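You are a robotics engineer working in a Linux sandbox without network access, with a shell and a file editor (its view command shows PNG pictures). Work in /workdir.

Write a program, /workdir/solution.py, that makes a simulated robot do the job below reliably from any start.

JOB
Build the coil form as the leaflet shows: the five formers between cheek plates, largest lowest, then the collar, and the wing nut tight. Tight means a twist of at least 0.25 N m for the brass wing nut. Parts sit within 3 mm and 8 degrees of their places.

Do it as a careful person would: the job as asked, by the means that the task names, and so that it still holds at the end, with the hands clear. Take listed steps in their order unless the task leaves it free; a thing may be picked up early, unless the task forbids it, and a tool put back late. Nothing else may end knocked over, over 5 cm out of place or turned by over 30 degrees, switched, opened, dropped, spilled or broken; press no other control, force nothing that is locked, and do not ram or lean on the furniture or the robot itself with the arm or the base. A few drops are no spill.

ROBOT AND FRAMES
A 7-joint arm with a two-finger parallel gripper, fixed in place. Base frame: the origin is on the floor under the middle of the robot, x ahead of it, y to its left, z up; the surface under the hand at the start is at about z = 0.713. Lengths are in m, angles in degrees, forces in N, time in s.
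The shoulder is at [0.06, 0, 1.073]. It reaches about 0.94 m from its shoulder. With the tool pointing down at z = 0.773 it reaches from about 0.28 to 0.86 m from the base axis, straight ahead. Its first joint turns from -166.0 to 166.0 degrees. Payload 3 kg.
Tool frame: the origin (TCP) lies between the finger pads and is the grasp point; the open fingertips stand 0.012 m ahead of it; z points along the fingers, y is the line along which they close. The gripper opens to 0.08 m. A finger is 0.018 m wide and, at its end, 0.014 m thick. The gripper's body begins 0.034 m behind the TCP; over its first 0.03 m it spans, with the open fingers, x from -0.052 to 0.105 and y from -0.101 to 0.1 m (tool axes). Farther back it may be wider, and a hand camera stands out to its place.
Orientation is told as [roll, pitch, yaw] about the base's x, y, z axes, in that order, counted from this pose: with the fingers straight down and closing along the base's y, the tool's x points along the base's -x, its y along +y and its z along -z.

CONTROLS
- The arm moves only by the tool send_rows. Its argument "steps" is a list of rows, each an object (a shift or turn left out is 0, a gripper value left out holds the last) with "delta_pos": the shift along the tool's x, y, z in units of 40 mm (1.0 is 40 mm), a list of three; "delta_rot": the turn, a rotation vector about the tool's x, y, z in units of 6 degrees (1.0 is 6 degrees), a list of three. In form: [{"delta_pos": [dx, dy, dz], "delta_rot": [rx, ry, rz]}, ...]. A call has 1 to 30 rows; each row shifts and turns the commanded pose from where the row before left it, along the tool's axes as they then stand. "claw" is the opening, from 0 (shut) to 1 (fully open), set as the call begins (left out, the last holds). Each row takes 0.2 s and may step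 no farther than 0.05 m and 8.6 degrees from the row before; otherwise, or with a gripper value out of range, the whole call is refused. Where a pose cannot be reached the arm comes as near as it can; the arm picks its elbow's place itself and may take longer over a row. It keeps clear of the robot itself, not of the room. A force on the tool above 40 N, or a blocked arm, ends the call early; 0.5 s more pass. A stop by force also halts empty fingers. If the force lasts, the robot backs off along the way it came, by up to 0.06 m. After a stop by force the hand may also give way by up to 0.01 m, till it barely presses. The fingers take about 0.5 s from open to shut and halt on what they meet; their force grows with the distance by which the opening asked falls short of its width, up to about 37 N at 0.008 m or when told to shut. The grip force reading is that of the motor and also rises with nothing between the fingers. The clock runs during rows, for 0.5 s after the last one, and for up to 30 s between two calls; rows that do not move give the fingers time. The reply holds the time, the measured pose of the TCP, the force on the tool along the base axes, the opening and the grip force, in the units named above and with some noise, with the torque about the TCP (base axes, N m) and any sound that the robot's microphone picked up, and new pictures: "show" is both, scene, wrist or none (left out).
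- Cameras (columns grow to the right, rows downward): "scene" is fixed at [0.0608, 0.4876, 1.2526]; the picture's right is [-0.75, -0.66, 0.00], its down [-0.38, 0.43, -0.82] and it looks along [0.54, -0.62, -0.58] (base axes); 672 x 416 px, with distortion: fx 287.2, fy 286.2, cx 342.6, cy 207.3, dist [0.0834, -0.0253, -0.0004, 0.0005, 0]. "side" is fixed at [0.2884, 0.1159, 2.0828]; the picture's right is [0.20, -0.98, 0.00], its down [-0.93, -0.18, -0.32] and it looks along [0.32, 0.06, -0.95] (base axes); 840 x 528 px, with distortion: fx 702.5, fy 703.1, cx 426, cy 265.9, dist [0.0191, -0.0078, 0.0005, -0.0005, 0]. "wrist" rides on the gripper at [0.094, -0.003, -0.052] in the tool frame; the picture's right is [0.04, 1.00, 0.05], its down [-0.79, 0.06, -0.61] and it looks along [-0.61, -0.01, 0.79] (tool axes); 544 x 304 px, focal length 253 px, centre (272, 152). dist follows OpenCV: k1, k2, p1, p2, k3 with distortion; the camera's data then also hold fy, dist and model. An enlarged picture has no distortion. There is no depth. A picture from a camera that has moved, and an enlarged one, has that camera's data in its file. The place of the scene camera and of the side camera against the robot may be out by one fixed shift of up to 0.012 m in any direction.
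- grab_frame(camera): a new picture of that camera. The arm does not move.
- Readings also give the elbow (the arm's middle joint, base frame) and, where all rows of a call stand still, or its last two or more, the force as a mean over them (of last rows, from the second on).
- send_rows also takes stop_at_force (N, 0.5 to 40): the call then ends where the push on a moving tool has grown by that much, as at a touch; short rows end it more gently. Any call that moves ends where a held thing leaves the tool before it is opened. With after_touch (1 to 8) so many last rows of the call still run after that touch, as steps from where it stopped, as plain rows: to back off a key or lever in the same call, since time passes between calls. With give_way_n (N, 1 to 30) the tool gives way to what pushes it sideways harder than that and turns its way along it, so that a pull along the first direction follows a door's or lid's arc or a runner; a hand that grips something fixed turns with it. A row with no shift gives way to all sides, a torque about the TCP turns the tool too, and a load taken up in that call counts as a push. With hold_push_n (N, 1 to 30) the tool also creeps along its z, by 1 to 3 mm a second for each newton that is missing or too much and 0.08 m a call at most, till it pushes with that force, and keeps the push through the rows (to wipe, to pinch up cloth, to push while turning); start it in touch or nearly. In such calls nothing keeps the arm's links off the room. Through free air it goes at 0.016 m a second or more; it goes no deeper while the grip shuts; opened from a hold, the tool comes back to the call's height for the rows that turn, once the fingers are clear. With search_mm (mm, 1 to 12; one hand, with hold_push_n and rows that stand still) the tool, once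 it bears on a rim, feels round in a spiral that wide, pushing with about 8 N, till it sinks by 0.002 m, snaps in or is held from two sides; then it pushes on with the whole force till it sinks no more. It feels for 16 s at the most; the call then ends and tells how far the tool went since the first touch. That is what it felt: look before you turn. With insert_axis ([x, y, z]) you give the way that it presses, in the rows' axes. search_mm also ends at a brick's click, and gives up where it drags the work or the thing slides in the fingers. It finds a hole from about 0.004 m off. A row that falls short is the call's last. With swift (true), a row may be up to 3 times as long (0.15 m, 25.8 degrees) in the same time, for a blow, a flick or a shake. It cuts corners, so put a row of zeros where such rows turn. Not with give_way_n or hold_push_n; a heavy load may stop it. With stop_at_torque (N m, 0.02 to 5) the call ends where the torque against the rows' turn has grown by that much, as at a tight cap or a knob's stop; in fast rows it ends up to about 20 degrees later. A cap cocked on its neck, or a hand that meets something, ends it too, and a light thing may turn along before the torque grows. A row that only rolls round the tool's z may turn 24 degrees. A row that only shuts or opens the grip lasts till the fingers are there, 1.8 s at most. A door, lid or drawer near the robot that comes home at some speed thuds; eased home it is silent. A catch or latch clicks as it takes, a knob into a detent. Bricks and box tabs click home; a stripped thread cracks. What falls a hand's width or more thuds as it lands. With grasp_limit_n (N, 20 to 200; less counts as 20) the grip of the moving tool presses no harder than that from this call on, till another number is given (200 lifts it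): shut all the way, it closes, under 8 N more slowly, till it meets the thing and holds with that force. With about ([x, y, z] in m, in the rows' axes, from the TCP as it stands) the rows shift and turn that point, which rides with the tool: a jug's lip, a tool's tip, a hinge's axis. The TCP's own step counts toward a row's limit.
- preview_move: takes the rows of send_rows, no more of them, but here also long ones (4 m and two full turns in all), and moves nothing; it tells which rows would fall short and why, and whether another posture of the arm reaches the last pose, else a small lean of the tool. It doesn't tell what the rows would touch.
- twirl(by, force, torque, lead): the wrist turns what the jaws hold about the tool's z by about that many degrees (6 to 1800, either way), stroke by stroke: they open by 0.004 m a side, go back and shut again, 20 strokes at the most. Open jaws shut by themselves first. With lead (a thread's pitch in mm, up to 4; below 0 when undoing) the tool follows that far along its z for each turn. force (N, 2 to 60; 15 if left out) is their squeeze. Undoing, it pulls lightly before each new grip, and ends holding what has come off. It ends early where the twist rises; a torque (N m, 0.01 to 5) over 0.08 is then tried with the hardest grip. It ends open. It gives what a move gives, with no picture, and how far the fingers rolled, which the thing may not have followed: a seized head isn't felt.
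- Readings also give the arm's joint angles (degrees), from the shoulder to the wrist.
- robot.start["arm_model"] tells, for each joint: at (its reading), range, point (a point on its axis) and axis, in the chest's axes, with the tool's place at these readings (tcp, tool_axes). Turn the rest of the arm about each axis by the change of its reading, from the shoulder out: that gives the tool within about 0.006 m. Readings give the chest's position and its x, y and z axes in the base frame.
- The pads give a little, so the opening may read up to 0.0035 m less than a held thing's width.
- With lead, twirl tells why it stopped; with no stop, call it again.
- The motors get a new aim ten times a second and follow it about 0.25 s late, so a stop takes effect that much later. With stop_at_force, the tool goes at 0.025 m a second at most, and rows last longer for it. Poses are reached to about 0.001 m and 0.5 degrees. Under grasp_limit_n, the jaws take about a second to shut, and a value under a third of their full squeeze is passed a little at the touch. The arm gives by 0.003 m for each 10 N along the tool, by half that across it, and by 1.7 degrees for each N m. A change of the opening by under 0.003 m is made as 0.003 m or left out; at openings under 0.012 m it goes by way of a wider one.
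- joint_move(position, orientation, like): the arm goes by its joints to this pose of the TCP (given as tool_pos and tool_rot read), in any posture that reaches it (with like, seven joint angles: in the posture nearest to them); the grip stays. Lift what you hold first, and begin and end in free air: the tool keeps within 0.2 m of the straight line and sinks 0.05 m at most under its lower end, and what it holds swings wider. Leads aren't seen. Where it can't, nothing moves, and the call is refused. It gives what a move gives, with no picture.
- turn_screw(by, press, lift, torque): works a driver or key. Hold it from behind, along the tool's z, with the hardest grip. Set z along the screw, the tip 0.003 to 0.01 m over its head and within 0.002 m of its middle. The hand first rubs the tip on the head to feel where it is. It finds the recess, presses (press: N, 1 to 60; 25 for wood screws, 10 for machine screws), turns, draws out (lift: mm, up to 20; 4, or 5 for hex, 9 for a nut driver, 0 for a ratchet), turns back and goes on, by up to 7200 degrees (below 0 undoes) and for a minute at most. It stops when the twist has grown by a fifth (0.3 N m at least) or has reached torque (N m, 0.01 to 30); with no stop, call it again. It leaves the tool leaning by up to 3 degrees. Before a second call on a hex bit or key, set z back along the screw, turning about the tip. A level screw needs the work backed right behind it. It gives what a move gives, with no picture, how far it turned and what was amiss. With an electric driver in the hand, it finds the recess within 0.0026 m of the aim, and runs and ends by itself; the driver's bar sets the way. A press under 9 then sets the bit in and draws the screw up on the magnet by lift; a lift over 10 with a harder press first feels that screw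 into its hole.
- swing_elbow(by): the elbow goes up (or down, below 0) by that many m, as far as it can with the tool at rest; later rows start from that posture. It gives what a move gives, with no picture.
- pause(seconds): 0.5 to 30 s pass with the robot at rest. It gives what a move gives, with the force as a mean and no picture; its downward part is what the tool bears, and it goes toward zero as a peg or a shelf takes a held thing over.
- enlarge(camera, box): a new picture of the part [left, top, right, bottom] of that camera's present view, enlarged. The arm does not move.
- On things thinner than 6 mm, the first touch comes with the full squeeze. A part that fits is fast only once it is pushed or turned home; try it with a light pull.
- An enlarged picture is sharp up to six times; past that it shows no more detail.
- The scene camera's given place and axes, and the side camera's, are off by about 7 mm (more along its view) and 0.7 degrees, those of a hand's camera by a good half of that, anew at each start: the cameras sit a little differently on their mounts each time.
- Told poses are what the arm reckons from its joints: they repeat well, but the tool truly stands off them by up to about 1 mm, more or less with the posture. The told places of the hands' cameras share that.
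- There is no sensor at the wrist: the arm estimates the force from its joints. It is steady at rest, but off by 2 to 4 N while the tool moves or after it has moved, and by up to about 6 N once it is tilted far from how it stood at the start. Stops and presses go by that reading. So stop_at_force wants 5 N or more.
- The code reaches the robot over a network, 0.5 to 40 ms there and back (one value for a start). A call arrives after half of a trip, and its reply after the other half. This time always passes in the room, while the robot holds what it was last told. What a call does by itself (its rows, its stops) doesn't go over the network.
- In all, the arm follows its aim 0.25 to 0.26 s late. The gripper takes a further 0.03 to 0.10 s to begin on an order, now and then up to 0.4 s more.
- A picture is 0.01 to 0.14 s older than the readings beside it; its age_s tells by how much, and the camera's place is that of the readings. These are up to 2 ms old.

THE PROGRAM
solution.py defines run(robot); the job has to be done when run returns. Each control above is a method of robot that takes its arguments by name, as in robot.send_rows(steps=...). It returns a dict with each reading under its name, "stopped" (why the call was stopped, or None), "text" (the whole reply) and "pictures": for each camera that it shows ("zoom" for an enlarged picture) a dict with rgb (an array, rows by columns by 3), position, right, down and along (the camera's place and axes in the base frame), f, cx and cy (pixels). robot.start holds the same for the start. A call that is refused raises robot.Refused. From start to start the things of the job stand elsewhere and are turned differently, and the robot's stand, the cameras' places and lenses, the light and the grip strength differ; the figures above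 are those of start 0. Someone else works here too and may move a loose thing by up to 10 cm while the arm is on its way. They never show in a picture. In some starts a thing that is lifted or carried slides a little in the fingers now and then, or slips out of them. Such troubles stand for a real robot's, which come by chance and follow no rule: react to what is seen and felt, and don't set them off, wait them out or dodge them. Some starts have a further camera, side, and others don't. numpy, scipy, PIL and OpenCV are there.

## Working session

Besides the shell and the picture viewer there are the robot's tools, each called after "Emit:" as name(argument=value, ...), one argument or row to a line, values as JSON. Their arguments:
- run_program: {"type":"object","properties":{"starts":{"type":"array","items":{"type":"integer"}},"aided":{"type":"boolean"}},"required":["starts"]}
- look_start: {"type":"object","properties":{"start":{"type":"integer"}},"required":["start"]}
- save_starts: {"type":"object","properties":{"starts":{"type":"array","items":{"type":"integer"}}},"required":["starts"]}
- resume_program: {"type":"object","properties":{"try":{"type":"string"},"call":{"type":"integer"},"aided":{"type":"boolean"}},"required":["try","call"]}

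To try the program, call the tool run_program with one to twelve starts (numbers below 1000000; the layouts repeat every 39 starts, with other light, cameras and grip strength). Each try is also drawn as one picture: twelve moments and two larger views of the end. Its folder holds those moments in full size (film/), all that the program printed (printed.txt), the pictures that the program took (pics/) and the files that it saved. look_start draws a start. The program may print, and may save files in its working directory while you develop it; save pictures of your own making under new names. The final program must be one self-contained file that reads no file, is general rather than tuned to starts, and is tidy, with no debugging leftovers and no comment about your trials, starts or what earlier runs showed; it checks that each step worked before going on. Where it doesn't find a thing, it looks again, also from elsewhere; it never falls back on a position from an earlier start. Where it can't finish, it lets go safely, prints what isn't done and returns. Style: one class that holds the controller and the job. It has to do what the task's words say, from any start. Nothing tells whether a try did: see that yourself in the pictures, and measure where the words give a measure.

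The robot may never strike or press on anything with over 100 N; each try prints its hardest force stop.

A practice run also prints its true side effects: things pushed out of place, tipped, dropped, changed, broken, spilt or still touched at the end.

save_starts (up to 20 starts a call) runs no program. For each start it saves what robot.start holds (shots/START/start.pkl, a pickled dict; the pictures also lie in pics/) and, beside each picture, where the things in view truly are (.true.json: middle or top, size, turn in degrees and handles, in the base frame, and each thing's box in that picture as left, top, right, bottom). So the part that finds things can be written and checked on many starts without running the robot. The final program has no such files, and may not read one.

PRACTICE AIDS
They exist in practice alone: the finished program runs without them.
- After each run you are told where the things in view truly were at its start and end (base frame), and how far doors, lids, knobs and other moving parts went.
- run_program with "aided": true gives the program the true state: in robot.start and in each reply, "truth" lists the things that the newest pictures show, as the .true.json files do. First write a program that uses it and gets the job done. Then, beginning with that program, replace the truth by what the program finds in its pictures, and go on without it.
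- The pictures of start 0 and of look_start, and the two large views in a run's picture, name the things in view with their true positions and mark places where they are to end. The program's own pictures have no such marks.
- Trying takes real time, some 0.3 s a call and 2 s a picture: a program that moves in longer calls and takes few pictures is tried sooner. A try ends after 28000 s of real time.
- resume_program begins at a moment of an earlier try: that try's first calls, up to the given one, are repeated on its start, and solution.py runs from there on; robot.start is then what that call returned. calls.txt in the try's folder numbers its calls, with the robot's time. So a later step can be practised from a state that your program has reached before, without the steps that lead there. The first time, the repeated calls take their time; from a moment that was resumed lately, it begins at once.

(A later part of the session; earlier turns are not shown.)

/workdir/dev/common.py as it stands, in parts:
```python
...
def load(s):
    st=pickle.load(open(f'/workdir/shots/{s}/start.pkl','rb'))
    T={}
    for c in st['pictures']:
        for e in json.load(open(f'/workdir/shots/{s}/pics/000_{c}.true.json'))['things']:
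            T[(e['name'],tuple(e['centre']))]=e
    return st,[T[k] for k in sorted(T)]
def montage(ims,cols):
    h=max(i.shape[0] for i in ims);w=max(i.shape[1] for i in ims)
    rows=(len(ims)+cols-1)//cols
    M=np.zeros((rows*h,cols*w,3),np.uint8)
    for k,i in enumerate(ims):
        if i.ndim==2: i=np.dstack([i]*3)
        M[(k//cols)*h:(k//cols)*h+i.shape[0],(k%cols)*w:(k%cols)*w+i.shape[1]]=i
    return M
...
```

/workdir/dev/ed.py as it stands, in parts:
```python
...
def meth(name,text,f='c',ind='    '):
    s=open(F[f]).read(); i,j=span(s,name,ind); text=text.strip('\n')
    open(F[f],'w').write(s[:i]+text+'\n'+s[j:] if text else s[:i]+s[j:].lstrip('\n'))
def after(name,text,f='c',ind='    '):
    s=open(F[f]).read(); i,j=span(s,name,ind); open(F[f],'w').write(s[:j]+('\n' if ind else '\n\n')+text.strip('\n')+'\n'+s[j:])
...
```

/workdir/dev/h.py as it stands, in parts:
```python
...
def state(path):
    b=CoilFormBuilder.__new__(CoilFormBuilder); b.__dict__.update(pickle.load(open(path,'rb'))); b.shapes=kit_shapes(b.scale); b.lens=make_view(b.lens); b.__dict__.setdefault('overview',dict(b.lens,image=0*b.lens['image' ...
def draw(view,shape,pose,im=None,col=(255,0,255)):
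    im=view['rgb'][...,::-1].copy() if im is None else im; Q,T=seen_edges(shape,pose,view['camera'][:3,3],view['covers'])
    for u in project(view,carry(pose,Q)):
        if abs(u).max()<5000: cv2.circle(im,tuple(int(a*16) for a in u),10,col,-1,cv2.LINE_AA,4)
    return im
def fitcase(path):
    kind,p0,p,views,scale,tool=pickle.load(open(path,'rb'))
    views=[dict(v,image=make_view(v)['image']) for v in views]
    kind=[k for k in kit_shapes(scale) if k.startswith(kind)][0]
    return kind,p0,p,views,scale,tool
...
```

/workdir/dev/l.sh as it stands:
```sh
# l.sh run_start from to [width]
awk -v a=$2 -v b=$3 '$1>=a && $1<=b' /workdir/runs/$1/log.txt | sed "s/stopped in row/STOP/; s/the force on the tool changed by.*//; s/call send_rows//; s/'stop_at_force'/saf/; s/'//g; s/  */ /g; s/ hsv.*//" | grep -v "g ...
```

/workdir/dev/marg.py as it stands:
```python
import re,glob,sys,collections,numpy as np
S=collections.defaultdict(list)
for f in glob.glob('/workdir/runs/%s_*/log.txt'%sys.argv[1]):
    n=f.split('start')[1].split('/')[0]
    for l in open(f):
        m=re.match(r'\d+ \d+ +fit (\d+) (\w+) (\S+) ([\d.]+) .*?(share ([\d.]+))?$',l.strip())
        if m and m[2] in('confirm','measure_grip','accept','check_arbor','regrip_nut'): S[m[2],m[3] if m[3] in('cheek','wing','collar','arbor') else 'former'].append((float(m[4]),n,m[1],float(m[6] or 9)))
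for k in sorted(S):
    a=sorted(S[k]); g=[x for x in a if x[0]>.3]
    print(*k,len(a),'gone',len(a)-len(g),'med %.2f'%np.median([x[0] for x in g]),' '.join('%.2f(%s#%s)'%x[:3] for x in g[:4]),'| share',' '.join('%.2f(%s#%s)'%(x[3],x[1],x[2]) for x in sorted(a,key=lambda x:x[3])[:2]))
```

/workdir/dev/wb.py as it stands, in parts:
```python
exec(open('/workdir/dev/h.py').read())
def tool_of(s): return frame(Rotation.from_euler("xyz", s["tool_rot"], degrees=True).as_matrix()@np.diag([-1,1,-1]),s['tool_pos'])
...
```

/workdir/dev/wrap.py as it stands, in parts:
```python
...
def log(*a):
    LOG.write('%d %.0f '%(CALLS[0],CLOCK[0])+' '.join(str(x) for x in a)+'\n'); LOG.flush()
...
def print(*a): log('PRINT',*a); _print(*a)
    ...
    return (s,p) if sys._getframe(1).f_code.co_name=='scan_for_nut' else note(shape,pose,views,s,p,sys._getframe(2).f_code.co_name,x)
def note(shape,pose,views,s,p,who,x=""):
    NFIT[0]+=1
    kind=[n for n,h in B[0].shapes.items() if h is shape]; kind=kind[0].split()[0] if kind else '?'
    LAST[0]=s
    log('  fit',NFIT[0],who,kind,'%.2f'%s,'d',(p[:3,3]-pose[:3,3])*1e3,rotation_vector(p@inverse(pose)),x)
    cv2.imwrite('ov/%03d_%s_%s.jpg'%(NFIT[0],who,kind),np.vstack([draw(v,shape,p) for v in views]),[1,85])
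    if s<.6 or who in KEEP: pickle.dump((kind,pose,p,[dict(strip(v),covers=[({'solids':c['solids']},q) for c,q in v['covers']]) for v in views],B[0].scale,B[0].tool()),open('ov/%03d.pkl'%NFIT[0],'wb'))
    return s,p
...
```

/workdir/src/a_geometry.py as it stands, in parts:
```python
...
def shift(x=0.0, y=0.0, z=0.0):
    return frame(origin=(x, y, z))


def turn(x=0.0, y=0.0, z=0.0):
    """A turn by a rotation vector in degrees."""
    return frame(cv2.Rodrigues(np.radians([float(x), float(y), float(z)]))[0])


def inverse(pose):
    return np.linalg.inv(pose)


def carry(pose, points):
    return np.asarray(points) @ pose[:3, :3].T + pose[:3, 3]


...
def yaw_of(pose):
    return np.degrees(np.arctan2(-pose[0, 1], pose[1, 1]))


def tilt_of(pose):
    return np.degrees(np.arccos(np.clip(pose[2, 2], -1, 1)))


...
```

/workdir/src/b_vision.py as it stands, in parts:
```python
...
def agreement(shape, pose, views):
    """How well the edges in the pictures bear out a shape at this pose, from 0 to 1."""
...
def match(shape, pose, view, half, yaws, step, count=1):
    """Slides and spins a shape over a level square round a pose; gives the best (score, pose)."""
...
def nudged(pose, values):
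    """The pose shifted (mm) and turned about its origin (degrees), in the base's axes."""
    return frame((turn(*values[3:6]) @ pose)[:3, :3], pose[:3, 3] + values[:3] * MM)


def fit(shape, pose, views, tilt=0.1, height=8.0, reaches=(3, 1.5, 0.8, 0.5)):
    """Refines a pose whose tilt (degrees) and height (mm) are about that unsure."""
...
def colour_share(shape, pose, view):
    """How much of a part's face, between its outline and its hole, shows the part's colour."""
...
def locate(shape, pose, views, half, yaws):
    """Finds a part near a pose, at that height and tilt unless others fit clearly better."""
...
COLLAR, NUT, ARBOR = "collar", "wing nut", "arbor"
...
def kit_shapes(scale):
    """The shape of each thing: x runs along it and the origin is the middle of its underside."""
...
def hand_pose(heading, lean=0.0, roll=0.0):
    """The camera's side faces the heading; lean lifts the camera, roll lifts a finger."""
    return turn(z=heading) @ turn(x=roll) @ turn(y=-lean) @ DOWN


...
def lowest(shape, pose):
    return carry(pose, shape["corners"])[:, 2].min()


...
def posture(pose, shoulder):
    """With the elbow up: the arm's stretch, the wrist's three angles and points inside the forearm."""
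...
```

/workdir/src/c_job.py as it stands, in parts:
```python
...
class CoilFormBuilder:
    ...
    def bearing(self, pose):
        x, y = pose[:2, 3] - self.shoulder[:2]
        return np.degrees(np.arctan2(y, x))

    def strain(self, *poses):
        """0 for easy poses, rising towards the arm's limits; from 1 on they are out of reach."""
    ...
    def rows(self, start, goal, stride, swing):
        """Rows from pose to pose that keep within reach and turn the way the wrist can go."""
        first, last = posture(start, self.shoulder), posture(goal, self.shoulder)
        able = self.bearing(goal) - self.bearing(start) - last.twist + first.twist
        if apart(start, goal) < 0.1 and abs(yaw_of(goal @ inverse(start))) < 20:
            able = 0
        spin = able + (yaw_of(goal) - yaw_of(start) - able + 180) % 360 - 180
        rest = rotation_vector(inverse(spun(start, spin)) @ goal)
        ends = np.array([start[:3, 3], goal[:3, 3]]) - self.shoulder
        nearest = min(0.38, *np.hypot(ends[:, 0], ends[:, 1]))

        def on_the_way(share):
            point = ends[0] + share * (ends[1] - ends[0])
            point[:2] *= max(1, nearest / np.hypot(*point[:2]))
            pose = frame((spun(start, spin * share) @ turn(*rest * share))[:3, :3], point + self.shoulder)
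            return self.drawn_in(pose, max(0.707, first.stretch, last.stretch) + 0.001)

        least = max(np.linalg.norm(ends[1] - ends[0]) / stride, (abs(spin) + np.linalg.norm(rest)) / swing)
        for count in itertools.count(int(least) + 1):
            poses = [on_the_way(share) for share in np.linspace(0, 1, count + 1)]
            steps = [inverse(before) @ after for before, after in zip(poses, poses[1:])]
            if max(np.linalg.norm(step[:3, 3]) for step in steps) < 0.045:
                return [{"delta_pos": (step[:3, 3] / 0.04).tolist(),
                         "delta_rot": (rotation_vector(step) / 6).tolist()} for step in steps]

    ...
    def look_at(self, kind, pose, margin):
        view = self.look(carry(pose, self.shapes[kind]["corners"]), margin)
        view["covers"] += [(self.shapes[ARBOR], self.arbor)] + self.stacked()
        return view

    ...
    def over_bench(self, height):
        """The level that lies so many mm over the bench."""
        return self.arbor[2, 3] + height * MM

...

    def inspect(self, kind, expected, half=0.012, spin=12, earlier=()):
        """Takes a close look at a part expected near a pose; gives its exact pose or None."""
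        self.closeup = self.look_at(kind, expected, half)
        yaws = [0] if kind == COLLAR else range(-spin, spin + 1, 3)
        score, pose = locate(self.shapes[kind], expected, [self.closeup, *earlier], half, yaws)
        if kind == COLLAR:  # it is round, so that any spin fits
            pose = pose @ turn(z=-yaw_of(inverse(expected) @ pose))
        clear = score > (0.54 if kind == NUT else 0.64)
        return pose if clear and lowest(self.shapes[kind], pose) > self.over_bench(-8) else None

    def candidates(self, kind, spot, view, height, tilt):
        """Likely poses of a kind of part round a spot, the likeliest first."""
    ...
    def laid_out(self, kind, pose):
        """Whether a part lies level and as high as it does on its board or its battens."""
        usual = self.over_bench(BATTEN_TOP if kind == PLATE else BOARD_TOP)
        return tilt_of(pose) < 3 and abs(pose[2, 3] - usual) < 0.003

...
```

View /tmp/m1.png

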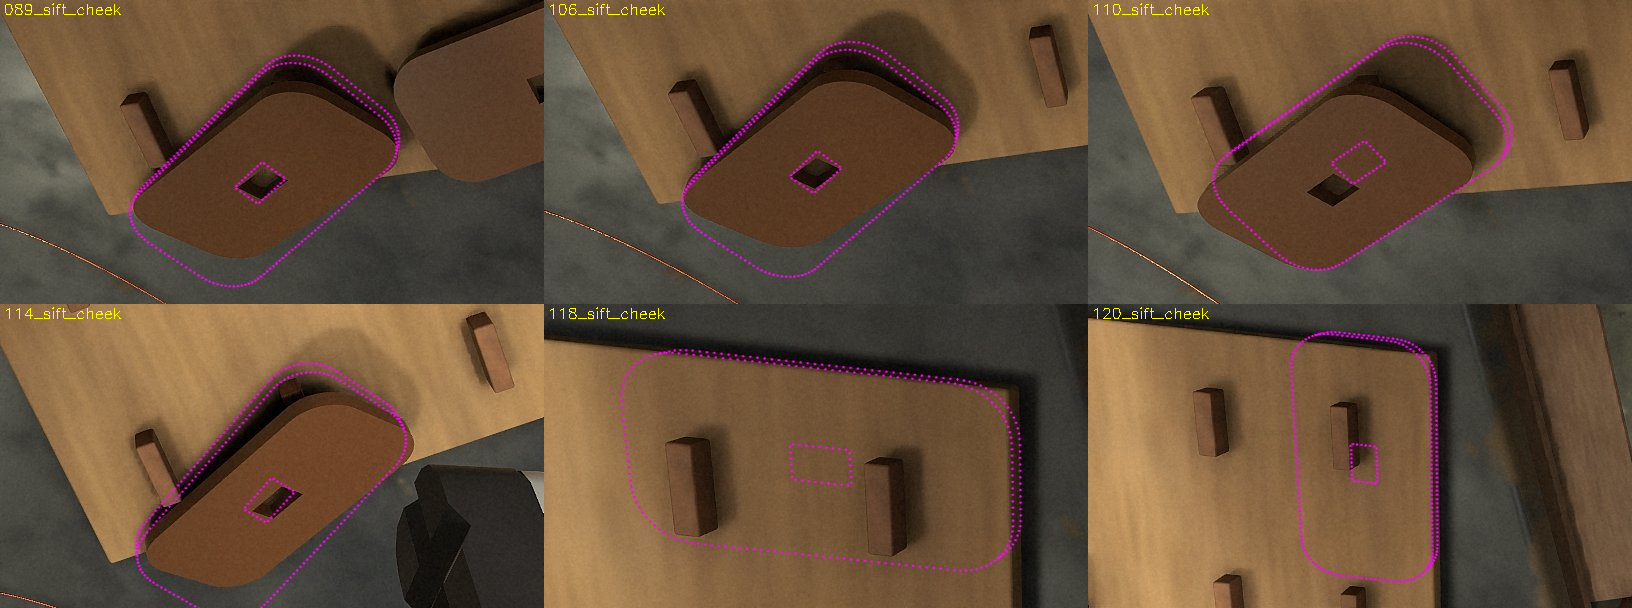

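```bash
cd /workdir && sh dev/l.sh 071_start2043 156 200 170 | grep -v "fit " | head -24; cat > /tmp/t.py <<'E'
exec(open('/workdir/dev/h.py').read())
fs=[]
for f in sorted(glob.glob('/workdir/runs/0[457]*/ov/*_sift_*.jpg')):
    n=os.path.basename(f).split('_')[0]; pk=os.path.dirname(f)+'/'+n+'.pkl'
    if os.path.exists(pk) and 'wing' not in f and not('071_start97533' in f and int(n)>145): fs.append(pk)
out=[]; t0=time.time()
for pk in fs[int(sys.argv[1])::2]:
    kind,p0,p,views,scale,tool=fitcase(pk); sh=kit_shapes(scale)[kind]; s0=agreement(sh,p,views)
    if s0<.3: continue
    r=[fit(sh,nudged(p,np.r_[0,0,0,carry(turn(z=a),[16,0,0])]),views,15,reaches=(9,5,3,1.5,.8,.5)) for a in range(0,360,60)]
    s,q=max(r,key=lambda x:x[0]); out.append((pk,kind,s0,s,q,colour_share(sh,q,views[0]),[x[0] for x in r]))
    if time.time()-t0>500: break
pickle.dump(out,open('/tmp/ms%s.pkl'%sys.argv[1],'wb')); print(len(fs),len(out),time.time()-t0)
E
python /tmp/t.py 0 & python /tmp/t.py 1; wait; cat > /tmp/t2.py <<'E'
exec(open('/workdir/dev/h.py').read())
o=pickle.load(open('/tmp/ms0.pkl','rb'))+pickle.load(open('/tmp/ms1.pkl','rb')); o.sort(key=lambda x:-x[3])
print(np.histogram([x[3] for x in o],np.arange(.3,1.01,.05))[0])
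ims=[]
for x in o:
    if x[3]>.6 and x[5]>.3:
        print(x[0][14:],x[1][:5],'%.2f>%.2f t%.0f'%(x[2],x[3],tilt_of(x[4])),sum(np.array(x[6])>x[3]-.05),end=' | ')
        if x[3]<.8:
            kind,p0,p,views,scale,tool=fitcase(x[0]); im=cv2.resize(draw(views[0],kit_shapes(scale)[kind],x[4]),None,fx=.55,fy=.55,interpolation=cv2.INTER_AREA); cv2.putText(im,'%.2f'%x[3],(3,14),0,.5,(0,255,255),1); ims.append(im)
cv2.imwrite('/tmp/m1.png',montage(ims[:25],5))
E
python /tmp/t2.py | cut -c1-3000
```

```text
157 168 {claw: 0.0} [586.1 326.2 883. ] F [1.7, 0.1, -1.2] Tz 0.09 w 0.0404 q7 -208.6 
158 169 WOUND [-46.8, 98.4, 88.1, 114.7, -84.9, 65.0, -208.6] [ 0.5 50.7 35.6 73. ]
158 169 ADD 1 red former real 220 cpu 31
159 172 WOUND [-53.9, 71.9, 78.6, 127.9, -107.8, 49.8, -126.0] [ 0.5 62. -2.6 121. ]
161 180 {saf: 10} [595.9 252.2 747.5] F [-1.3, 2.3, 0.1] Tz -0.23 w 0.0404 q7 -123.3 
161 180 WOUND [45.9, 49.0, -31.6, 121.3, -53.0, -28.3, -123.3] [ 0.5 7. -21. -179. ]
162 183 {saf: 6} [596.2 252. 727.6] F [1.0, 2.1, 3.4] Tz -0.16 w 0.0404 q7 -128.4 
162 183 WOUND [44.3, 51.7, -29.2, 120.6, -47.4, -29.4, -128.4] [ 0.5 7. -22.9 -179. ]
164 186 WOUND [44.8, 45.9, -30.0, 124.6, -50.4, -27.7, -127.9] [ 0.4 7.1 -21.4 -179. ]
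168 194 survey [611.1 261.4] missing {}
171 196 survey [610.8 260.3] missing {}
174 198 grasp red former [611. 259.9 711.4] y29.3 t0.0 tool [-15.9 0. 15.9] y-180.0 t160.0 open 3.7 fall 33 [ 482.1 25.5 -6.8 -163. ]
177 211 {saf: 12} [596.9 252.1 772. ] F [-0.1, 1.5, -0.3] Tz -0.22 w 0.0448 q7 -168.5 
177 211 WOUND [18.4, 36.1, 3.1, 127.0, -20.1, -3.2, -168.5] [ 0.5 42.7 -1.1 -221. ]
179 214 {saf: 12} [596.7 252. 745.8] F [0.3, 1.1, -0.2] Tz -0.21 w 0.0448 q7 -167.7 
184 220 {saf: 7.0} [596.6 252.2 727.5] F [0.8, 0.0, -0.2] Tz -0.15 w 0.0448 q7 -167.1 
185 221 {claw: 0.0} [596.7 252.3 727.5] F [1.2, 1.5, -1.0] Tz -0.2 w 0.04 q7 -166.8 
186 224 {saf: 12} [597.5 252.7 752.3] F [0.6, 2.0, -1.0] Tz -0.31 w 0.04 q7 -166.6 
200 239 {saf: 8} [490.6 513.6 840.8] F [0.2, 0.5, -0.7] Tz -0.03 w 0.04 q7 -51.5 
255 84 24.076197147369385
255 92 26.53352999687195
[13 25 30 32 33 17  8  3  1  0  0  0  4  4]
054_start413/ov/272.pkl cheek 0.47>0.99 t16 4 | 054_start413/ov/174.pkl cheek 0.55>0.96 t16 3 | 054_start413/ov/250.pkl cheek 0.46>0.95 t16 2 | 071_start97533/ov/114.pkl cheek 0.50>0.94 t17 1 | 071_start97533/ov/140.pkl cheek 0.52>0.93 t17 2 | 071_start97533/ov/106.pkl cheek 0.54>0.93 t17 2 | 071_start97533/ov/089.pkl cheek 0.50>0.91 t17 2 | 055_start448/ov/006.pkl cheek 0.49>0.75 t6 2 | 055_start461/ov/005.pkl cheek 0.57>0.66 t8 2 | 071_start2178/ov/006.pkl cheek 0.43>0.66 t22 3 | 071_start2130/ov/006.pkl cheek 0.56>0.66 t18 2 | 071_start2177/ov/005.pkl cheek 0.58>0.65 t10 2 | 054_start417/ov/006.pkl cheek 0.51>0.64 t19 2 | 071_start2069/ov/008.pkl cheek 0.47>0.63 t13 1 | 071_start97533/ov/134.pkl cheek 0.59>0.62 t7 2 | 054_start413/ov/251.pkl cheek 0.46>0.61 t17 1 | 054_start413/ov/179.pkl cheek 0.47>0.61 t16 1 | 054_start413/ov/273.pkl cheek 0.51>0.61 t16 2 | 040_start289/ov/021.pkl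 white 0.49>0.60 t21 2 | 
```

View /tmp/m1.png

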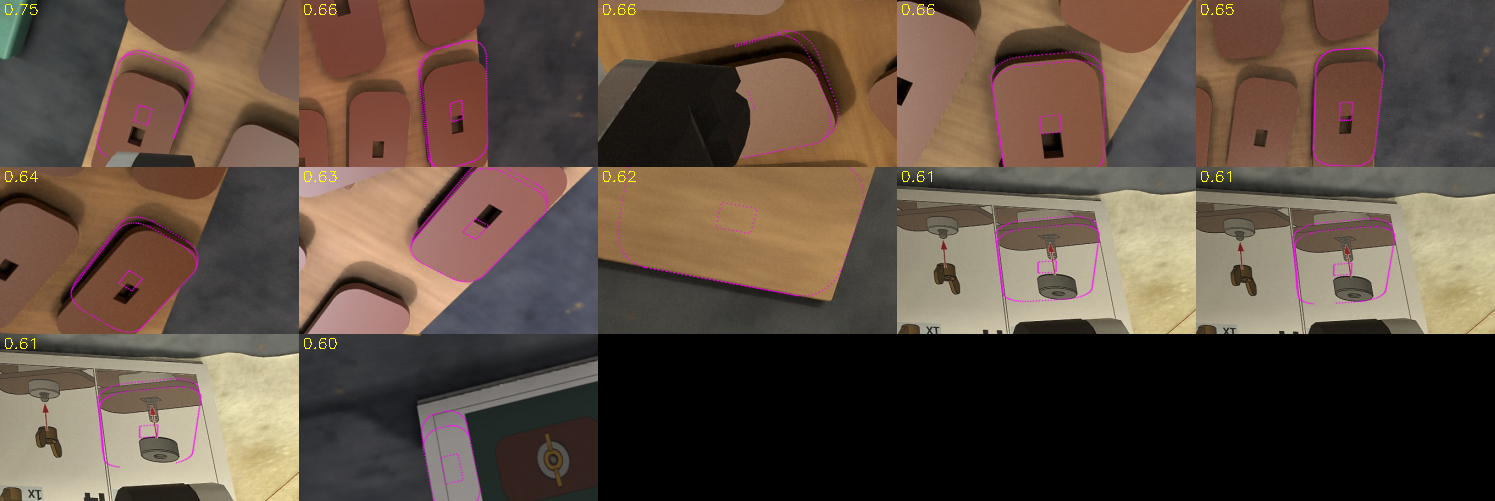

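```bash
cd /workdir && cat > /tmp/e.py <<'E'
import sys; sys.path.insert(0,'/workdir/dev'); from ed import *
after('locate','''def locate_leaning(shape, pose, views):
    """Tries a part leaning all ways. Wrong things then fit fairly well too, so only a close fit counts."""
    starts = [nudged(pose, np.r_[0, 0, 0, carry(turn(z=way), [16, 0, 0])]) for way in range(0, 360, 45)]
    score, pose = max((fit(shape, start, views, 15, reaches=(9, 5, 3, 1.5, 0.8, 0.5)) for start in starts),
                      key=lambda found: found[0])
    return score if score > 0.8 and colour_share(shape, pose, views[0]) > 0.3 else 0.0, pose
''','b','')
meth('inspect','''    def inspect(self, kind, expected, half=0.012, spin=12, earlier=()):
        """Takes a close look at a part expected near a pose; gives its exact pose or None."""
        self.closeup = self.look_at(kind, expected, half)
        shape, views, enough = self.shapes[kind], [self.closeup, *earlier], 0.54 if kind == NUT else 0.64
        score, pose = locate(shape, expected, views, half, [0] if kind == COLLAR else range(-spin, spin + 1, 3))
        if 0.3 < score <= enough:
            score, pose = locate_leaning(shape, pose, views)
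        if kind == COLLAR:  # it is round, so that any spin fits
            pose = pose @ turn(z=-yaw_of(inverse(expected) @ pose))
        return pose if score > enough and lowest(shape, pose) > self.over_bench(-8) else None
'''.replace('''        score, pose = locate(shape, expected, views, half, [0] if kind == COLLAR else range(-spin, spin + 1, 3))
''','''        yaws = [0] if kind == COLLAR else range(-spin, spin + 1, 3)
        score, pose = locate(shape, expected, views, half, yaws)
'''))
rep('c','return tilt_of(pose) < 3 and abs(pose[2, 3] - usual) < 0.003','return tilt_of(pose) < 3 and -0.0055 < pose[2, 3] - usual < 0.0035')
after('bearing','''    def winding(self, pose):
        """The wrist's twist at a pose; where the wrist is nearly straight, the hand's heading tells it."""
        arm = posture(pose, self.shoulder)
        return arm.twist if arm.bend > 20 else (self.bearing(pose) - yaw_of(pose) + 225) % 360 - 225
''')
rep('c','''        first, last = posture(start, self.shoulder), posture(goal, self.shoulder)
        able = self.bearing(goal) - self.bearing(start) - last.twist + first.twist
''','''        able = self.bearing(goal) - self.bearing(start) - self.winding(goal) + self.winding(start)
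''')
rep('c','''        nearest = min(0.38, *np.hypot(ends[:, 0], ends[:, 1]))
''','''        nearest = min(0.38, *np.hypot(ends[:, 0], ends[:, 1]))
        longest = max(0.707, posture(start, self.shoulder).stretch, posture(goal, self.shoulder).stretch)
''')
rep('c','max(0.707, first.stretch, last.stretch) + 0.001','longest + 0.001')
rep('w','''def note(''','''_leaning=locate_leaning
def locate_leaning(shape,pose,views):
    s,p=_leaning(shape,pose,views)
    return note(shape,pose,views,s,p,'LEANING') if s else (s,p)
def note(''')
E
python /tmp/e.py; cat > /tmp/t.py <<'E'
exec(open('/workdir/dev/h.py').read())
b=state('/workdir/runs/071_start2043/ov/st65.pkl'); rng=np.random.default_rng(0); n=0; bad=[0,0]; dis=0; ex=[]
while n<4000:
    p=shift(*b.shoulder[:2],0.73)@turn(z=rng.uniform(-20,15))@shift(rng.uniform(.33,.86))@hand_pose(rng.uniform(0,360),rng.choice([-10,0,10,20,30,40]))
    if b.strain(p)>=1: continue
    n+=1
    for h in (.045,.16):
        q=shift(z=h)@p
        bad[0]+=abs(posture(p,b.shoulder).twist-posture(q,b.shoulder).twist)>150
        if abs(b.winding(p)-b.winding(q))>150: bad[1]+=1; ex.append((np.array(posture(p,b.shoulder)[:4]),np.array(posture(q,b.shoulder)[:4]),b.winding(p)))
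    dis+=abs(b.winding(p)-posture(p,b.shoulder).twist)>150
print(bad,dis,ex[:4])
E
python /tmp/t.py; grep check_arbor runs/071_start97533/log.txt | cut -c1-90 | sed -n 5,10p; python dev/marg.py 071 | grep check_arbor; python - <<'E'
import cv2,glob,numpy as np
im=cv2.imread(glob.glob('/workdir/runs/071_start97533/ov/066_*')[0]); a=np.split(im,4); cv2.imwrite('/tmp/m1.png',np.vstack([np.hstack(a[:2]),np.hstack(a[2:])]))
E
```

```text
[np.int64(10), 24] 32 [(array([  0.6,  41.2,  17.7, 105. ]), array([  0.5,  26.8,  28.2, 119. ]), np.float64(-217.98187256167205)), (array([ 0.5, 56.9, 14.1, 89. ]), array([  0.5,  31.5,  23.9, 113. ]), np.float64(-219.2911659359936)), (array([ 0.7, 63. , 17.1, 99. ]), array([  0.6,  51. ,  20.6, 111. ]), np.float64(-205.73708359396306)), (array([ 0.5, 64.2, 12.6, 83. ]), array([  0.5,  34.4,  21.9, 111. ]), np.float64(-218.51006409232036))]
254 321   fit 52 check_arbor arbor 0.75 d [-0.1  0.1  0. ] [0.  0.  0.1] 
283 362   fit 59 check_arbor arbor 0.74 d [ 0.  -0.2 -0. ] [-0.   0.  -0.2] 
312 410   fit 66 check_arbor arbor 0.44 d [ 0.6 -0.2  0. ] [ 0.   0.  -0.3] 
330 423   fit 71 check_arbor arbor 0.70 d [ 0.2 -1.7 -0. ] [ 0.   0.  -0.8] 
368 474   fit 78 check_arbor arbor 0.73 d [-0.   0.1  0. ] [0.  0.  0.2] 
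440 599   fit 95 check_arbor arbor 0.72 d [-0.1  0.1 -0. ] [0.  0.  0.1] 
check_arbor arbor 160 gone 0 med 0.76 0.44(97533#66) 0.60(2190#98) 0.67(2043#82) 0.69(2025#88) | share 9.00(97533#66) 9.00(2190#98)
```

View /tmp/m1.png

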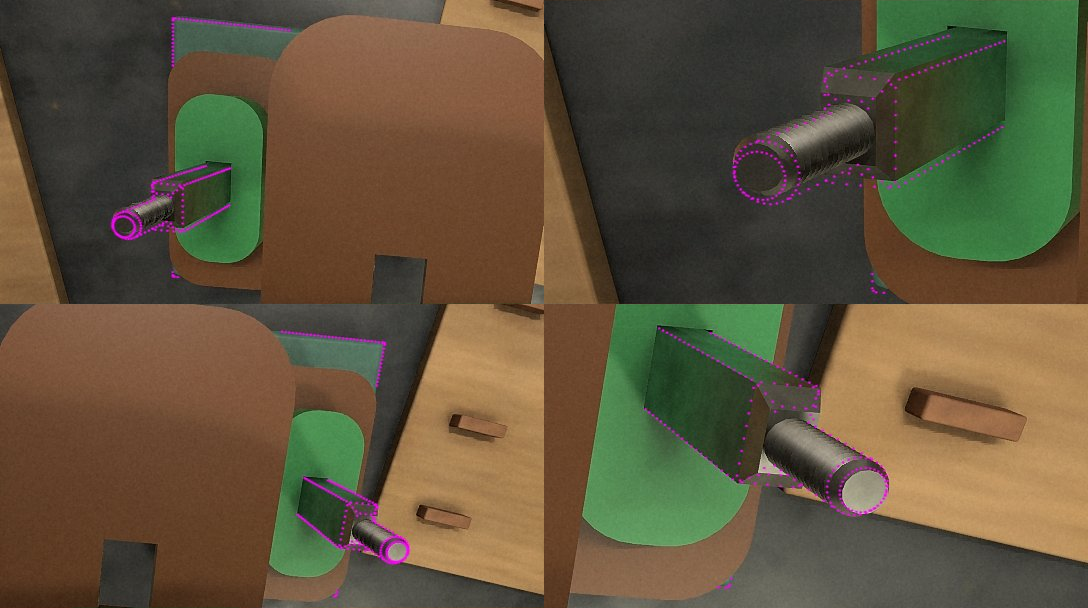

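```bash
cd /workdir && sed -n '303,312p;396,401p' runs/071_start97533/calls.txt | tr '\n' ';'; echo; cat > /tmp/t.py <<'E'
import re,glob,numpy as np,json
rows=[]
for f in glob.glob('/workdir/runs/07[01]_*/log.txt')+glob.glob('/workdir/runs/055_*/log.txt'):
    try: C={int(l.split()[0]):(float(l.split()[1]),l.split()[3]) for l in open(f[:-7]+'calls.txt') if l[0].isdigit()}
    except Exception: continue
    for l in open(f):
        m=re.match(r'(\d+) \d+ +fit (\d+) check_arbor \S+ ([\d.]+)',l)
        if m:
            n=int(m[1]); rows.append((float(m[3]),f.split('/')[3],m[2],' '.join('%s%.1f'%(C[k][1][:2],C[k][0]-C[k-1][0]) for k in range(n-8,n+1))))
rows.sort()
for r in rows[:12]: print(*r)
print('swing',np.percentile([r[0] for r in rows if 'sw' in r[3]],[0,10,50]),sum('sw' in r[3] for r in rows),'none',np.percentile([r[0] for r in rows if 'sw' not in r[3]],[0,10,50]),len(rows))
E
python /tmp/t.py
```

```text
303 394.5 s send_rows;304 396.8 s send_rows;305 398.1 s send_rows;306 400.7 s send_rows;307 407.3 s send_rows;308 407.3 s enlarge;309 407.4 s enlarge;310 409.5 s send_rows;311 409.6 s enlarge;312 409.6 s enlarge;396 522.8 s send_rows;397 522.8 s grab_frame;398 523.3 s enlarge;399 523.6 s enlarge;400 525.5 s send_rows;401 525.6 s enlarge;
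0.44 071_start97533 66 se2.3 se1.3 se2.6 se6.6 en0.0 en0.1 se2.1 en0.1 en0.0
0.48 055_start463 10 se2.3 se1.3 se2.5 se3.9 en0.0 en0.0 se2.1 en0.0 en0.1
0.57 070_start23489 73 se6.5 se3.1 sw1.2 en0.0 en0.0 se2.9 sw0.8 en0.0 en0.1
0.58 055_start442 90 se2.3 se1.4 se2.5 se3.3 en0.0 en0.0 se2.3 en0.1 en0.0
0.59 070_start2070 77 se2.4 se1.3 se2.6 se3.9 en0.0 en0.0 se2.2 en0.0 en0.0
0.6 055_start442 110 se2.3 se1.3 se2.5 se4.5 en0.1 en0.0 se2.1 en0.1 en0.0
0.6 055_start463 42 se2.4 se1.3 se2.5 se4.6 en0.0 en0.0 se2.2 en0.0 en0.1
0.6 055_start463 50 se2.3 se1.3 se2.5 se5.5 en0.0 en0.0 se2.3 en0.0 en0.0
0.6 071_start2190 98 se2.3 se1.3 se2.5 se5.7 en0.1 en0.0 se2.1 en0.1 en0.0
0.61 055_start463 128 se1.3 se2.5 se6.6 se0.6 en0.0 en0.1 se2.1 en0.0 en0.0
0.61 055_start463 27 se1.3 se2.5 se6.5 se1.1 en0.0 en0.0 se2.2 en0.0 en0.0
0.61 055_start463 34 se2.3 se1.3 se2.5 se3.1 en0.0 en0.1 se2.2 en0.0 en0.0
swing [0.57  0.673 0.755] 24 none [0.44 0.71 0.77] 468
```

```bash
cd /workdir && wc -l src/*.py && grep -n "winding\|def posture\|\.twist" src/*.py && diff /tmp/src_final1/c_job.py src/c_job.py; diff /tmp/src_final1/a_geometry.py src/a_geometry.py; diff /tmp/src_final1/b_vision.py src/b_vision.py
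```

```text
  250 src/a_geometry.py
  260 src/b_vision.py
 1058 src/c_job.py
 1568 total
src/b_vision.py:244:def posture(pose, shoulder):
src/c_job.py:57:    def winding(self, pose):
src/c_job.py:60:        return arm.twist if arm.bend > 20 else (self.bearing(pose) - yaw_of(pose) + 225) % 360 - 225
src/c_job.py:81:        able = self.bearing(goal) - self.bearing(start) - self.winding(goal) + self.winding(start)
src/c_job.py:526:            twist = posture(tool, self.shoulder).twist - (START_TWIST if kind == NUT else 0)
src/c_job.py:951:        nut = min((nut, spun(nut, 180)), key=lambda pose: abs(posture(pose @ hub, self.shoulder).twist + 90))
src/c_job.py:971:            stroke = 65 - posture(self.aim, self.shoulder).twist
8a9
> TRIES_PER_GRIP = 3  # after these a part is set down and gripped afresh
26a28
>         self.tint = colour_cast(self.lens["image"])
42a45
>         self.unseen = 0  # how many times running the part in the hand could not be made out
53a57,61
>     def winding(self, pose):
>         """The wrist's twist at a pose; where the wrist is nearly straight, the hand's heading tells it."""
>         arm = posture(pose, self.shoulder)
>         return arm.twist if arm.bend > 20 else (self.bearing(pose) - yaw_of(pose) + 225) % 360 - 225
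> 
73,74c81
<         first, last = posture(start, self.shoulder), posture(goal, self.shoulder)
<         able = self.bearing(goal) - self.bearing(start) - last.twist + first.twist
---
>         able = self.bearing(goal) - self.bearing(start) - self.winding(goal) + self.winding(start)
80a88
>         longest = max(0.707, posture(start, self.shoulder).stretch, posture(goal, self.shoulder).stretch)
86c94
<             return self.drawn_in(pose, max(0.707, first.stretch, last.stretch) + 0.001)
---
>             return self.drawn_in(pose, longest + 0.001)
177c185
<         view["camera"] = view["told"] @ self.mount
---
>         view["camera"], view["image"] = view["told"] @ self.mount, view["image"] / self.tint
351a360
>         shape, views, enough = self.shapes[kind], [self.closeup, *earlier], 0.54 if kind == NUT else 0.64
353c362,364
<         score, pose = locate(self.shapes[kind], expected, [self.closeup, *earlier], half, yaws)
---
>         score, pose = locate(shape, expected, views, half, yaws)
>         if 0.3 < score <= enough:
>             score, pose = locate_leaning(shape, pose, views)
356,357c367
<         clear = score > (0.54 if kind == NUT else 0.64)
<         return pose if clear and lowest(self.shapes[kind], pose) > self.over_bench(-8) else None
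---
>         return pose if score > enough and lowest(shape, pose) > self.over_bench(-8) else None
469c479
<         return tilt_of(pose) < 3 and abs(pose[2, 3] - usual) < 0.003
---
>         return tilt_of(pose) < 3 and -0.0055 < pose[2, 3] - usual < 0.0035
805,806c815,821
<                 break
<         else:
---
>                 # One picture tells the distance of a small part poorly, and what slides, slides downward.
>                 pose = pose if kind in SLABS else self.plumb(pose, expected)
>                 self.held["grip"], self.unseen = inverse(self.tool()) @ pose, 0
>                 return
>         # If a fresh grip has not helped, the camera sees too little of the part, and it is fitted by feel.
>         self.unseen += 1
>         if self.unseen <= TRIES_PER_GRIP:
808,809d822
<         # One picture tells the distance of a small part poorly, and what slides, slides downward.
<         self.held["grip"] = inverse(self.tool()) @ (pose if kind in SLABS else self.plumb(pose, expected))
981c994
<                 self.held.update(width=self.reading["grip_width"], tries=3)
---
>                 self.held.update(width=self.reading["grip_width"], tries=TRIES_PER_GRIP)
1007c1020
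<         if self.held and (self.held["tries"] > 2 or tilt_of(self.held["pose"]) > 45
---
>         if self.held and (self.held["tries"] >= TRIES_PER_GRIP or tilt_of(self.held["pose"]) > 45
34a35,40
> def colour_cast(image):
>     """A camera's tint, by channel. The room is mostly grey, but a little of the tint is its own."""
>     pixels = image.reshape(-1, 3) + 1
>     return np.median(pixels / pixels.mean(1, keepdims=True), 0) ** 0.75
> 
> 
129a136,143
> def locate_leaning(shape, pose, views):
>     """Tries a part leaning all ways. Wrong things then fit fairly well too, so only a close fit counts."""
>     starts = [nudged(pose, np.r_[0, 0, 0, carry(turn(z=way), [16, 0, 0])]) for way in range(0, 360, 45)]
>     score, pose = max((fit(shape, start, views, 15, reaches=(9, 5, 3, 1.5, 0.8, 0.5)) for start in starts),
>                       key=lambda found: found[0])
>     return score if score > 0.8 and colour_share(shape, pose, views[0]) > 0.3 else 0.0, pose
> 
> 
144,145c158,159
<     PLATE: (-25, 36, 0.12, 1), "red former": (-18, 20, 0.35, 1), "yellow former": (30, 72, 0.25, 1),
<     "green former": (90, 170, 0.18, 1), "blue former": (185, 245, 0.25, 1),
---
>     PLATE: (-25, 36, 0.09, 1), "red former": (-18, 20, 0.35, 1), "yellow former": (30, 72, 0.25, 1),
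>     "green former": (95, 170, 0.18, 1), "blue former": (190, 245, 0.3, 1),
147c161
<     ARBOR: (95, 205, 0.07, 0.75),
---
>     ARBOR: (100, 205, 0.07, 0.75),
```

```bash
cd /workdir && cat src/a_geometry.py
```

```text
"""Builds the coil form: plates and formers on the arbor, then the collar and the wing nut.

Each thing is found by fitting its shape to the edges in the hand camera's pictures. A part is
measured where it lies, again in the fingers and once more in its seat before the next is fetched.
Lengths are in m and angles in degrees, unless mm are named.
"""
import collections
import functools
import itertools

import cv2
import numpy as np
from scipy.optimize import least_squares
from scipy.spatial import ConvexHull
from scipy.spatial.transform import Rotation

MM = 0.001
UP = np.array([0.0, 0.0, 1.0])


# ---------------------------------------------------------------- poses, as 4 x 4 matrices

def frame(axes=np.eye(3), origin=(0, 0, 0)):
    pose = np.eye(4)
    pose[:3, :3], pose[:3, 3] = axes, origin
    return pose


def shift(x=0.0, y=0.0, z=0.0):
    return frame(origin=(x, y, z))


def turn(x=0.0, y=0.0, z=0.0):
    """A turn by a rotation vector in degrees."""
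    return frame(cv2.Rodrigues(np.radians([float(x), float(y), float(z)]))[0])


def inverse(pose):
    return np.linalg.inv(pose)


def carry(pose, points):
    return np.asarray(points) @ pose[:3, :3].T + pose[:3, 3]


def rotation_vector(pose):
    return Rotation.from_matrix(pose[:3, :3]).as_rotvec(degrees=True)


def yaw_of(pose):
    return np.degrees(np.arctan2(-pose[0, 1], pose[1, 1]))


def tilt_of(pose):
    return np.degrees(np.arccos(np.clip(pose[2, 2], -1, 1)))


def spun(pose, degrees):
    """The pose turned about the vertical through its own origin."""
    return frame((turn(z=degrees) @ pose)[:3, :3], pose[:3, 3])


def between(start, goal, share):
    """The pose so far along the shortest way from one pose to another."""
    step = inverse(start) @ goal
    return start @ frame(turn(*rotation_vector(step) * share)[:3, :3], step[:3, 3] * share)


def upright(pose, z=None):
    """The pose without its tilt, and at another height if one is given."""
    return shift(*pose[:2, 3], pose[2, 3] if z is None else z) @ turn(z=yaw_of(pose))


def apart(a, b):
    """Level distance between two poses."""
    return np.hypot(*(a[:2, 3] - b[:2, 3]))


def unit(vectors):
    return vectors / np.maximum(np.linalg.norm(vectors, axis=-1, keepdims=True), 1e-12)


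# ---------------------------------------------------------------- shapes

def outline(length, width, radius, z):
    """The corners of a level rectangle with rounded corners."""
    arc = np.linspace(0, np.pi / 2, 9 if radius else 1)
    corners = []
    for quarter, (sx, sy) in enumerate([(1, 1), (-1, 1), (-1, -1), (1, -1)]):
        for angle in arc + quarter * np.pi / 2:
            corners.append((sx * (length / 2 - radius) + radius * np.cos(angle),
                            sy * (width / 2 - radius) + radius * np.sin(angle), z))
    return np.array(corners)


def circle(diameter, z):
    return outline(diameter, diameter, diameter / 2, z)


def box(x, y, z):
    return np.array(list(itertools.product(x, y, z)), float)


def faces_of(corners):
    """The planes that bound the convex hull of some corners."""
    return np.unique(ConvexHull(corners).equations.round(7), axis=0)


def outside(faces, points):
    """About how far each point lies outside a convex solid; below 0 inside it."""
    return (points @ faces[:, :3].T + faces[:, 3]).max(1)


def build_shape(solids, rims, scale, spacing):
    """A union of convex solids, given by their corners in mm, with rims drawn on level faces.

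    Each sample of its edges holds a point, the piece of edge it stands for and the normals
    of the two faces that meet there. A rim comes with 1 if it faces up and -1 if down.
    """
    solids = [np.vstack(corners) * MM * scale for corners in solids]
    lines = []
    for corners in solids:
        hull = ConvexHull(corners)
        for face, (triangle, neighbours) in enumerate(zip(hull.simplices, hull.neighbors)):
            for k, other in enumerate(neighbours):
                first, second = hull.equations[[face, other], :3]
                if other > face and first @ second < 0.9999:
                    lines.append((*corners[np.delete(triangle, k)], first, second))
    for rim, facing in rims:
        rim = rim * MM * scale
        lines += [(a, b, facing * UP, 0 * UP) for a, b in zip(rim, np.roll(rim, 1, 0))]
    edges = []
    for a, b, first, second in lines:
        count = int(np.ceil(np.linalg.norm(b - a) / (spacing * MM * scale) - 1e-6))
        edges += [(a + (b - a) * (k + 0.5) / count, (b - a) / count, first, second)
                  for k in range(count)]
    corners = np.vstack(solids)
    return {"edges": np.array(edges), "solids": [faces_of(c) for c in solids],
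            "corners": corners, "height": corners[:, 2].max(),
            "width": 2 * np.linalg.norm(corners[:, :2], axis=1).max()}


def hidden(faces, points, eye, margin):
    """Which points a convex solid, grown by a margin, hides from the eye."""
    near = points @ faces[:, :3].T + faces[:, 3] - margin
    slope = near - (faces[:, :3] @ eye + faces[:, 3] - margin)
    crossing = near / np.where(slope == 0, 1e-12, slope)
    enters = np.where(slope >= 0, crossing, 0).max(1)
    leaves = np.where(slope < 0, crossing, 1).min(1)
    return np.maximum(enters, 0) < np.minimum(leaves, 1)


def seen_edges(shape, pose, eye, covers=()):
    """The outline and the creases that the eye sees: points and pieces, in the shape's frame."""
    points, pieces, first, second = shape["edges"].transpose(1, 0, 2)
    local_eye = carry(inverse(pose), eye)
    sight = local_eye - points
    one, two = (first * sight).sum(1) > 0, (second * sight).sum(1) > 0
    drawn = (one != two) | (one & ((first * second).sum(1) < 0.85))
    points, pieces = points[drawn], pieces[drawn]
    seen = np.ones(len(points), bool)
    for faces in shape["solids"]:
        seen &= ~hidden(faces, points, local_eye, -0.03 * MM)
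    for cover, place in covers:
        back = inverse(place)
        for faces in cover["solids"]:
            seen &= ~hidden(faces, carry(back @ pose, points), carry(back, eye), 0.7 * MM)
    return points[seen], pieces[seen]


# ---------------------------------------------------------------- pictures

def make_view(picture):
    """A picture together with the pose of its camera as told."""
    axes = np.column_stack([picture["right"], picture["down"], picture["along"]])
    told = frame(Rotation.from_matrix(axes).as_matrix(), picture["position"])
    image = cv2.GaussianBlur(np.asarray(picture["rgb"], np.float32), (0, 0), 0.7)
    return dict(picture, told=told, camera=told, image=image, covers=[])


def project(view, points):
    local = (np.asarray(points) - view["camera"][:3, 3]) @ view["camera"][:3, :3]
    depth = np.maximum(local[..., 2], 1e-3)
    x, y = local[..., 0] / depth, local[..., 1] / depth
    if "dist" in view:
        square = np.minimum(x * x + y * y, 2.5)
        gain = 1 + view["dist"][0] * square + view["dist"][1] * square ** 2
        x, y = x * gain, y * gain
    return np.stack([view["cx"] - 0.5 + view["f"] * x,
                     view["cy"] - 0.5 + view.get("fy", view["f"]) * y], -1)


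def in_picture(view, pixels, border=3):
    rows, columns = view["image"].shape[:2]
    return ((pixels >= border) & (pixels < [columns - border, rows - border])).all(-1)


def sample(view, pixels):
    pixels = pixels.astype(np.float32)
    return cv2.remap(view["image"], pixels[..., 0], pixels[..., 1], cv2.INTER_LINEAR,
                     borderMode=cv2.BORDER_REPLICATE)


def trace(view, shape, pose, reach):
    """Looks across each expected edge, as far as reach, for the edge in the picture.

    Returns the shape's points, where they were found, the edges' normals, the size of a
    pixel there, how clear each find is (0 to 1) and the length it stands for.
    """
    points, pieces = seen_edges(shape, pose, view["camera"][:3, 3], view["covers"])
    inside = in_picture(view, project(view, carry(pose, points)))
    points, pieces = points[inside], pieces[inside]
    if len(points) < 2:
        return None
    pixels = project(view, carry(pose, points))
    along = project(view, carry(pose, points + pieces)) - pixels
    size = carry(inverse(view["camera"]) @ pose, points)[:, 2] / view["f"]
    length = np.linalg.norm(along, axis=1) * size
    along = unit(along)
    normal = along[:, ::-1] * [-1, 1]
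    span = np.maximum(reach / size, 1.5)[:, None]
    steps = np.arange(-np.ceil(span.max()) - 2, np.ceil(span.max()) + 2.1, 0.5)
    line = pixels[:, None] + steps[:, None] * normal[:, None]
    profile = np.mean([sample(view, line + k * along[:, None]) for k in (-3, -1.5, 0, 1.5, 3)], 0)
    slope = np.linalg.norm(profile[:, 2:] - profile[:, :-2], axis=2)
    before, peak, after, steps = slope[:, :-2], slope[:, 1:-1], slope[:, 2:], steps[2:-2]
    clear = ((peak > before) & (peak >= after) & (abs(steps) <= span)) * peak ** 2 / (peak ** 2 + 16)
    best = np.arange(len(points)), (clear * np.exp(-(steps / span) ** 2)).argmax(1)
    offset = steps + 0.25 * (before - after) / np.minimum(before - 2 * peak + after, -1e-6)
    found = pixels + np.where(clear > 0, offset, 0)[best][:, None] * normal
    return points, found, normal, size, clear[best], length


def adjust(sightings, values, reaches, prior):
    """Varies the values till the (view, shape, pose) triples they give lie on the edges seen."""
    for reach in np.multiply(reaches, MM):
        traces = [trace(*sighting, reach) for sighting in sightings(values)]

        def misfit(trial):
            errors = [prior(trial)]
            for (view, _, pose), edge in zip(sightings(trial), traces):
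                if edge is not None:
                    points, found, normal, size, clear, length = edge
                    off = ((project(view, carry(pose, points)) - found) * normal).sum(1) * size
                    off /= np.maximum(reach / 4, size / 3)
                    errors.append(np.sign(off) * np.sqrt(np.log1p(off ** 2) * clear * length / (4 * MM)))
            return np.concatenate(errors)

        values = least_squares(misfit, values, max_nfev=6).x
    return values
```

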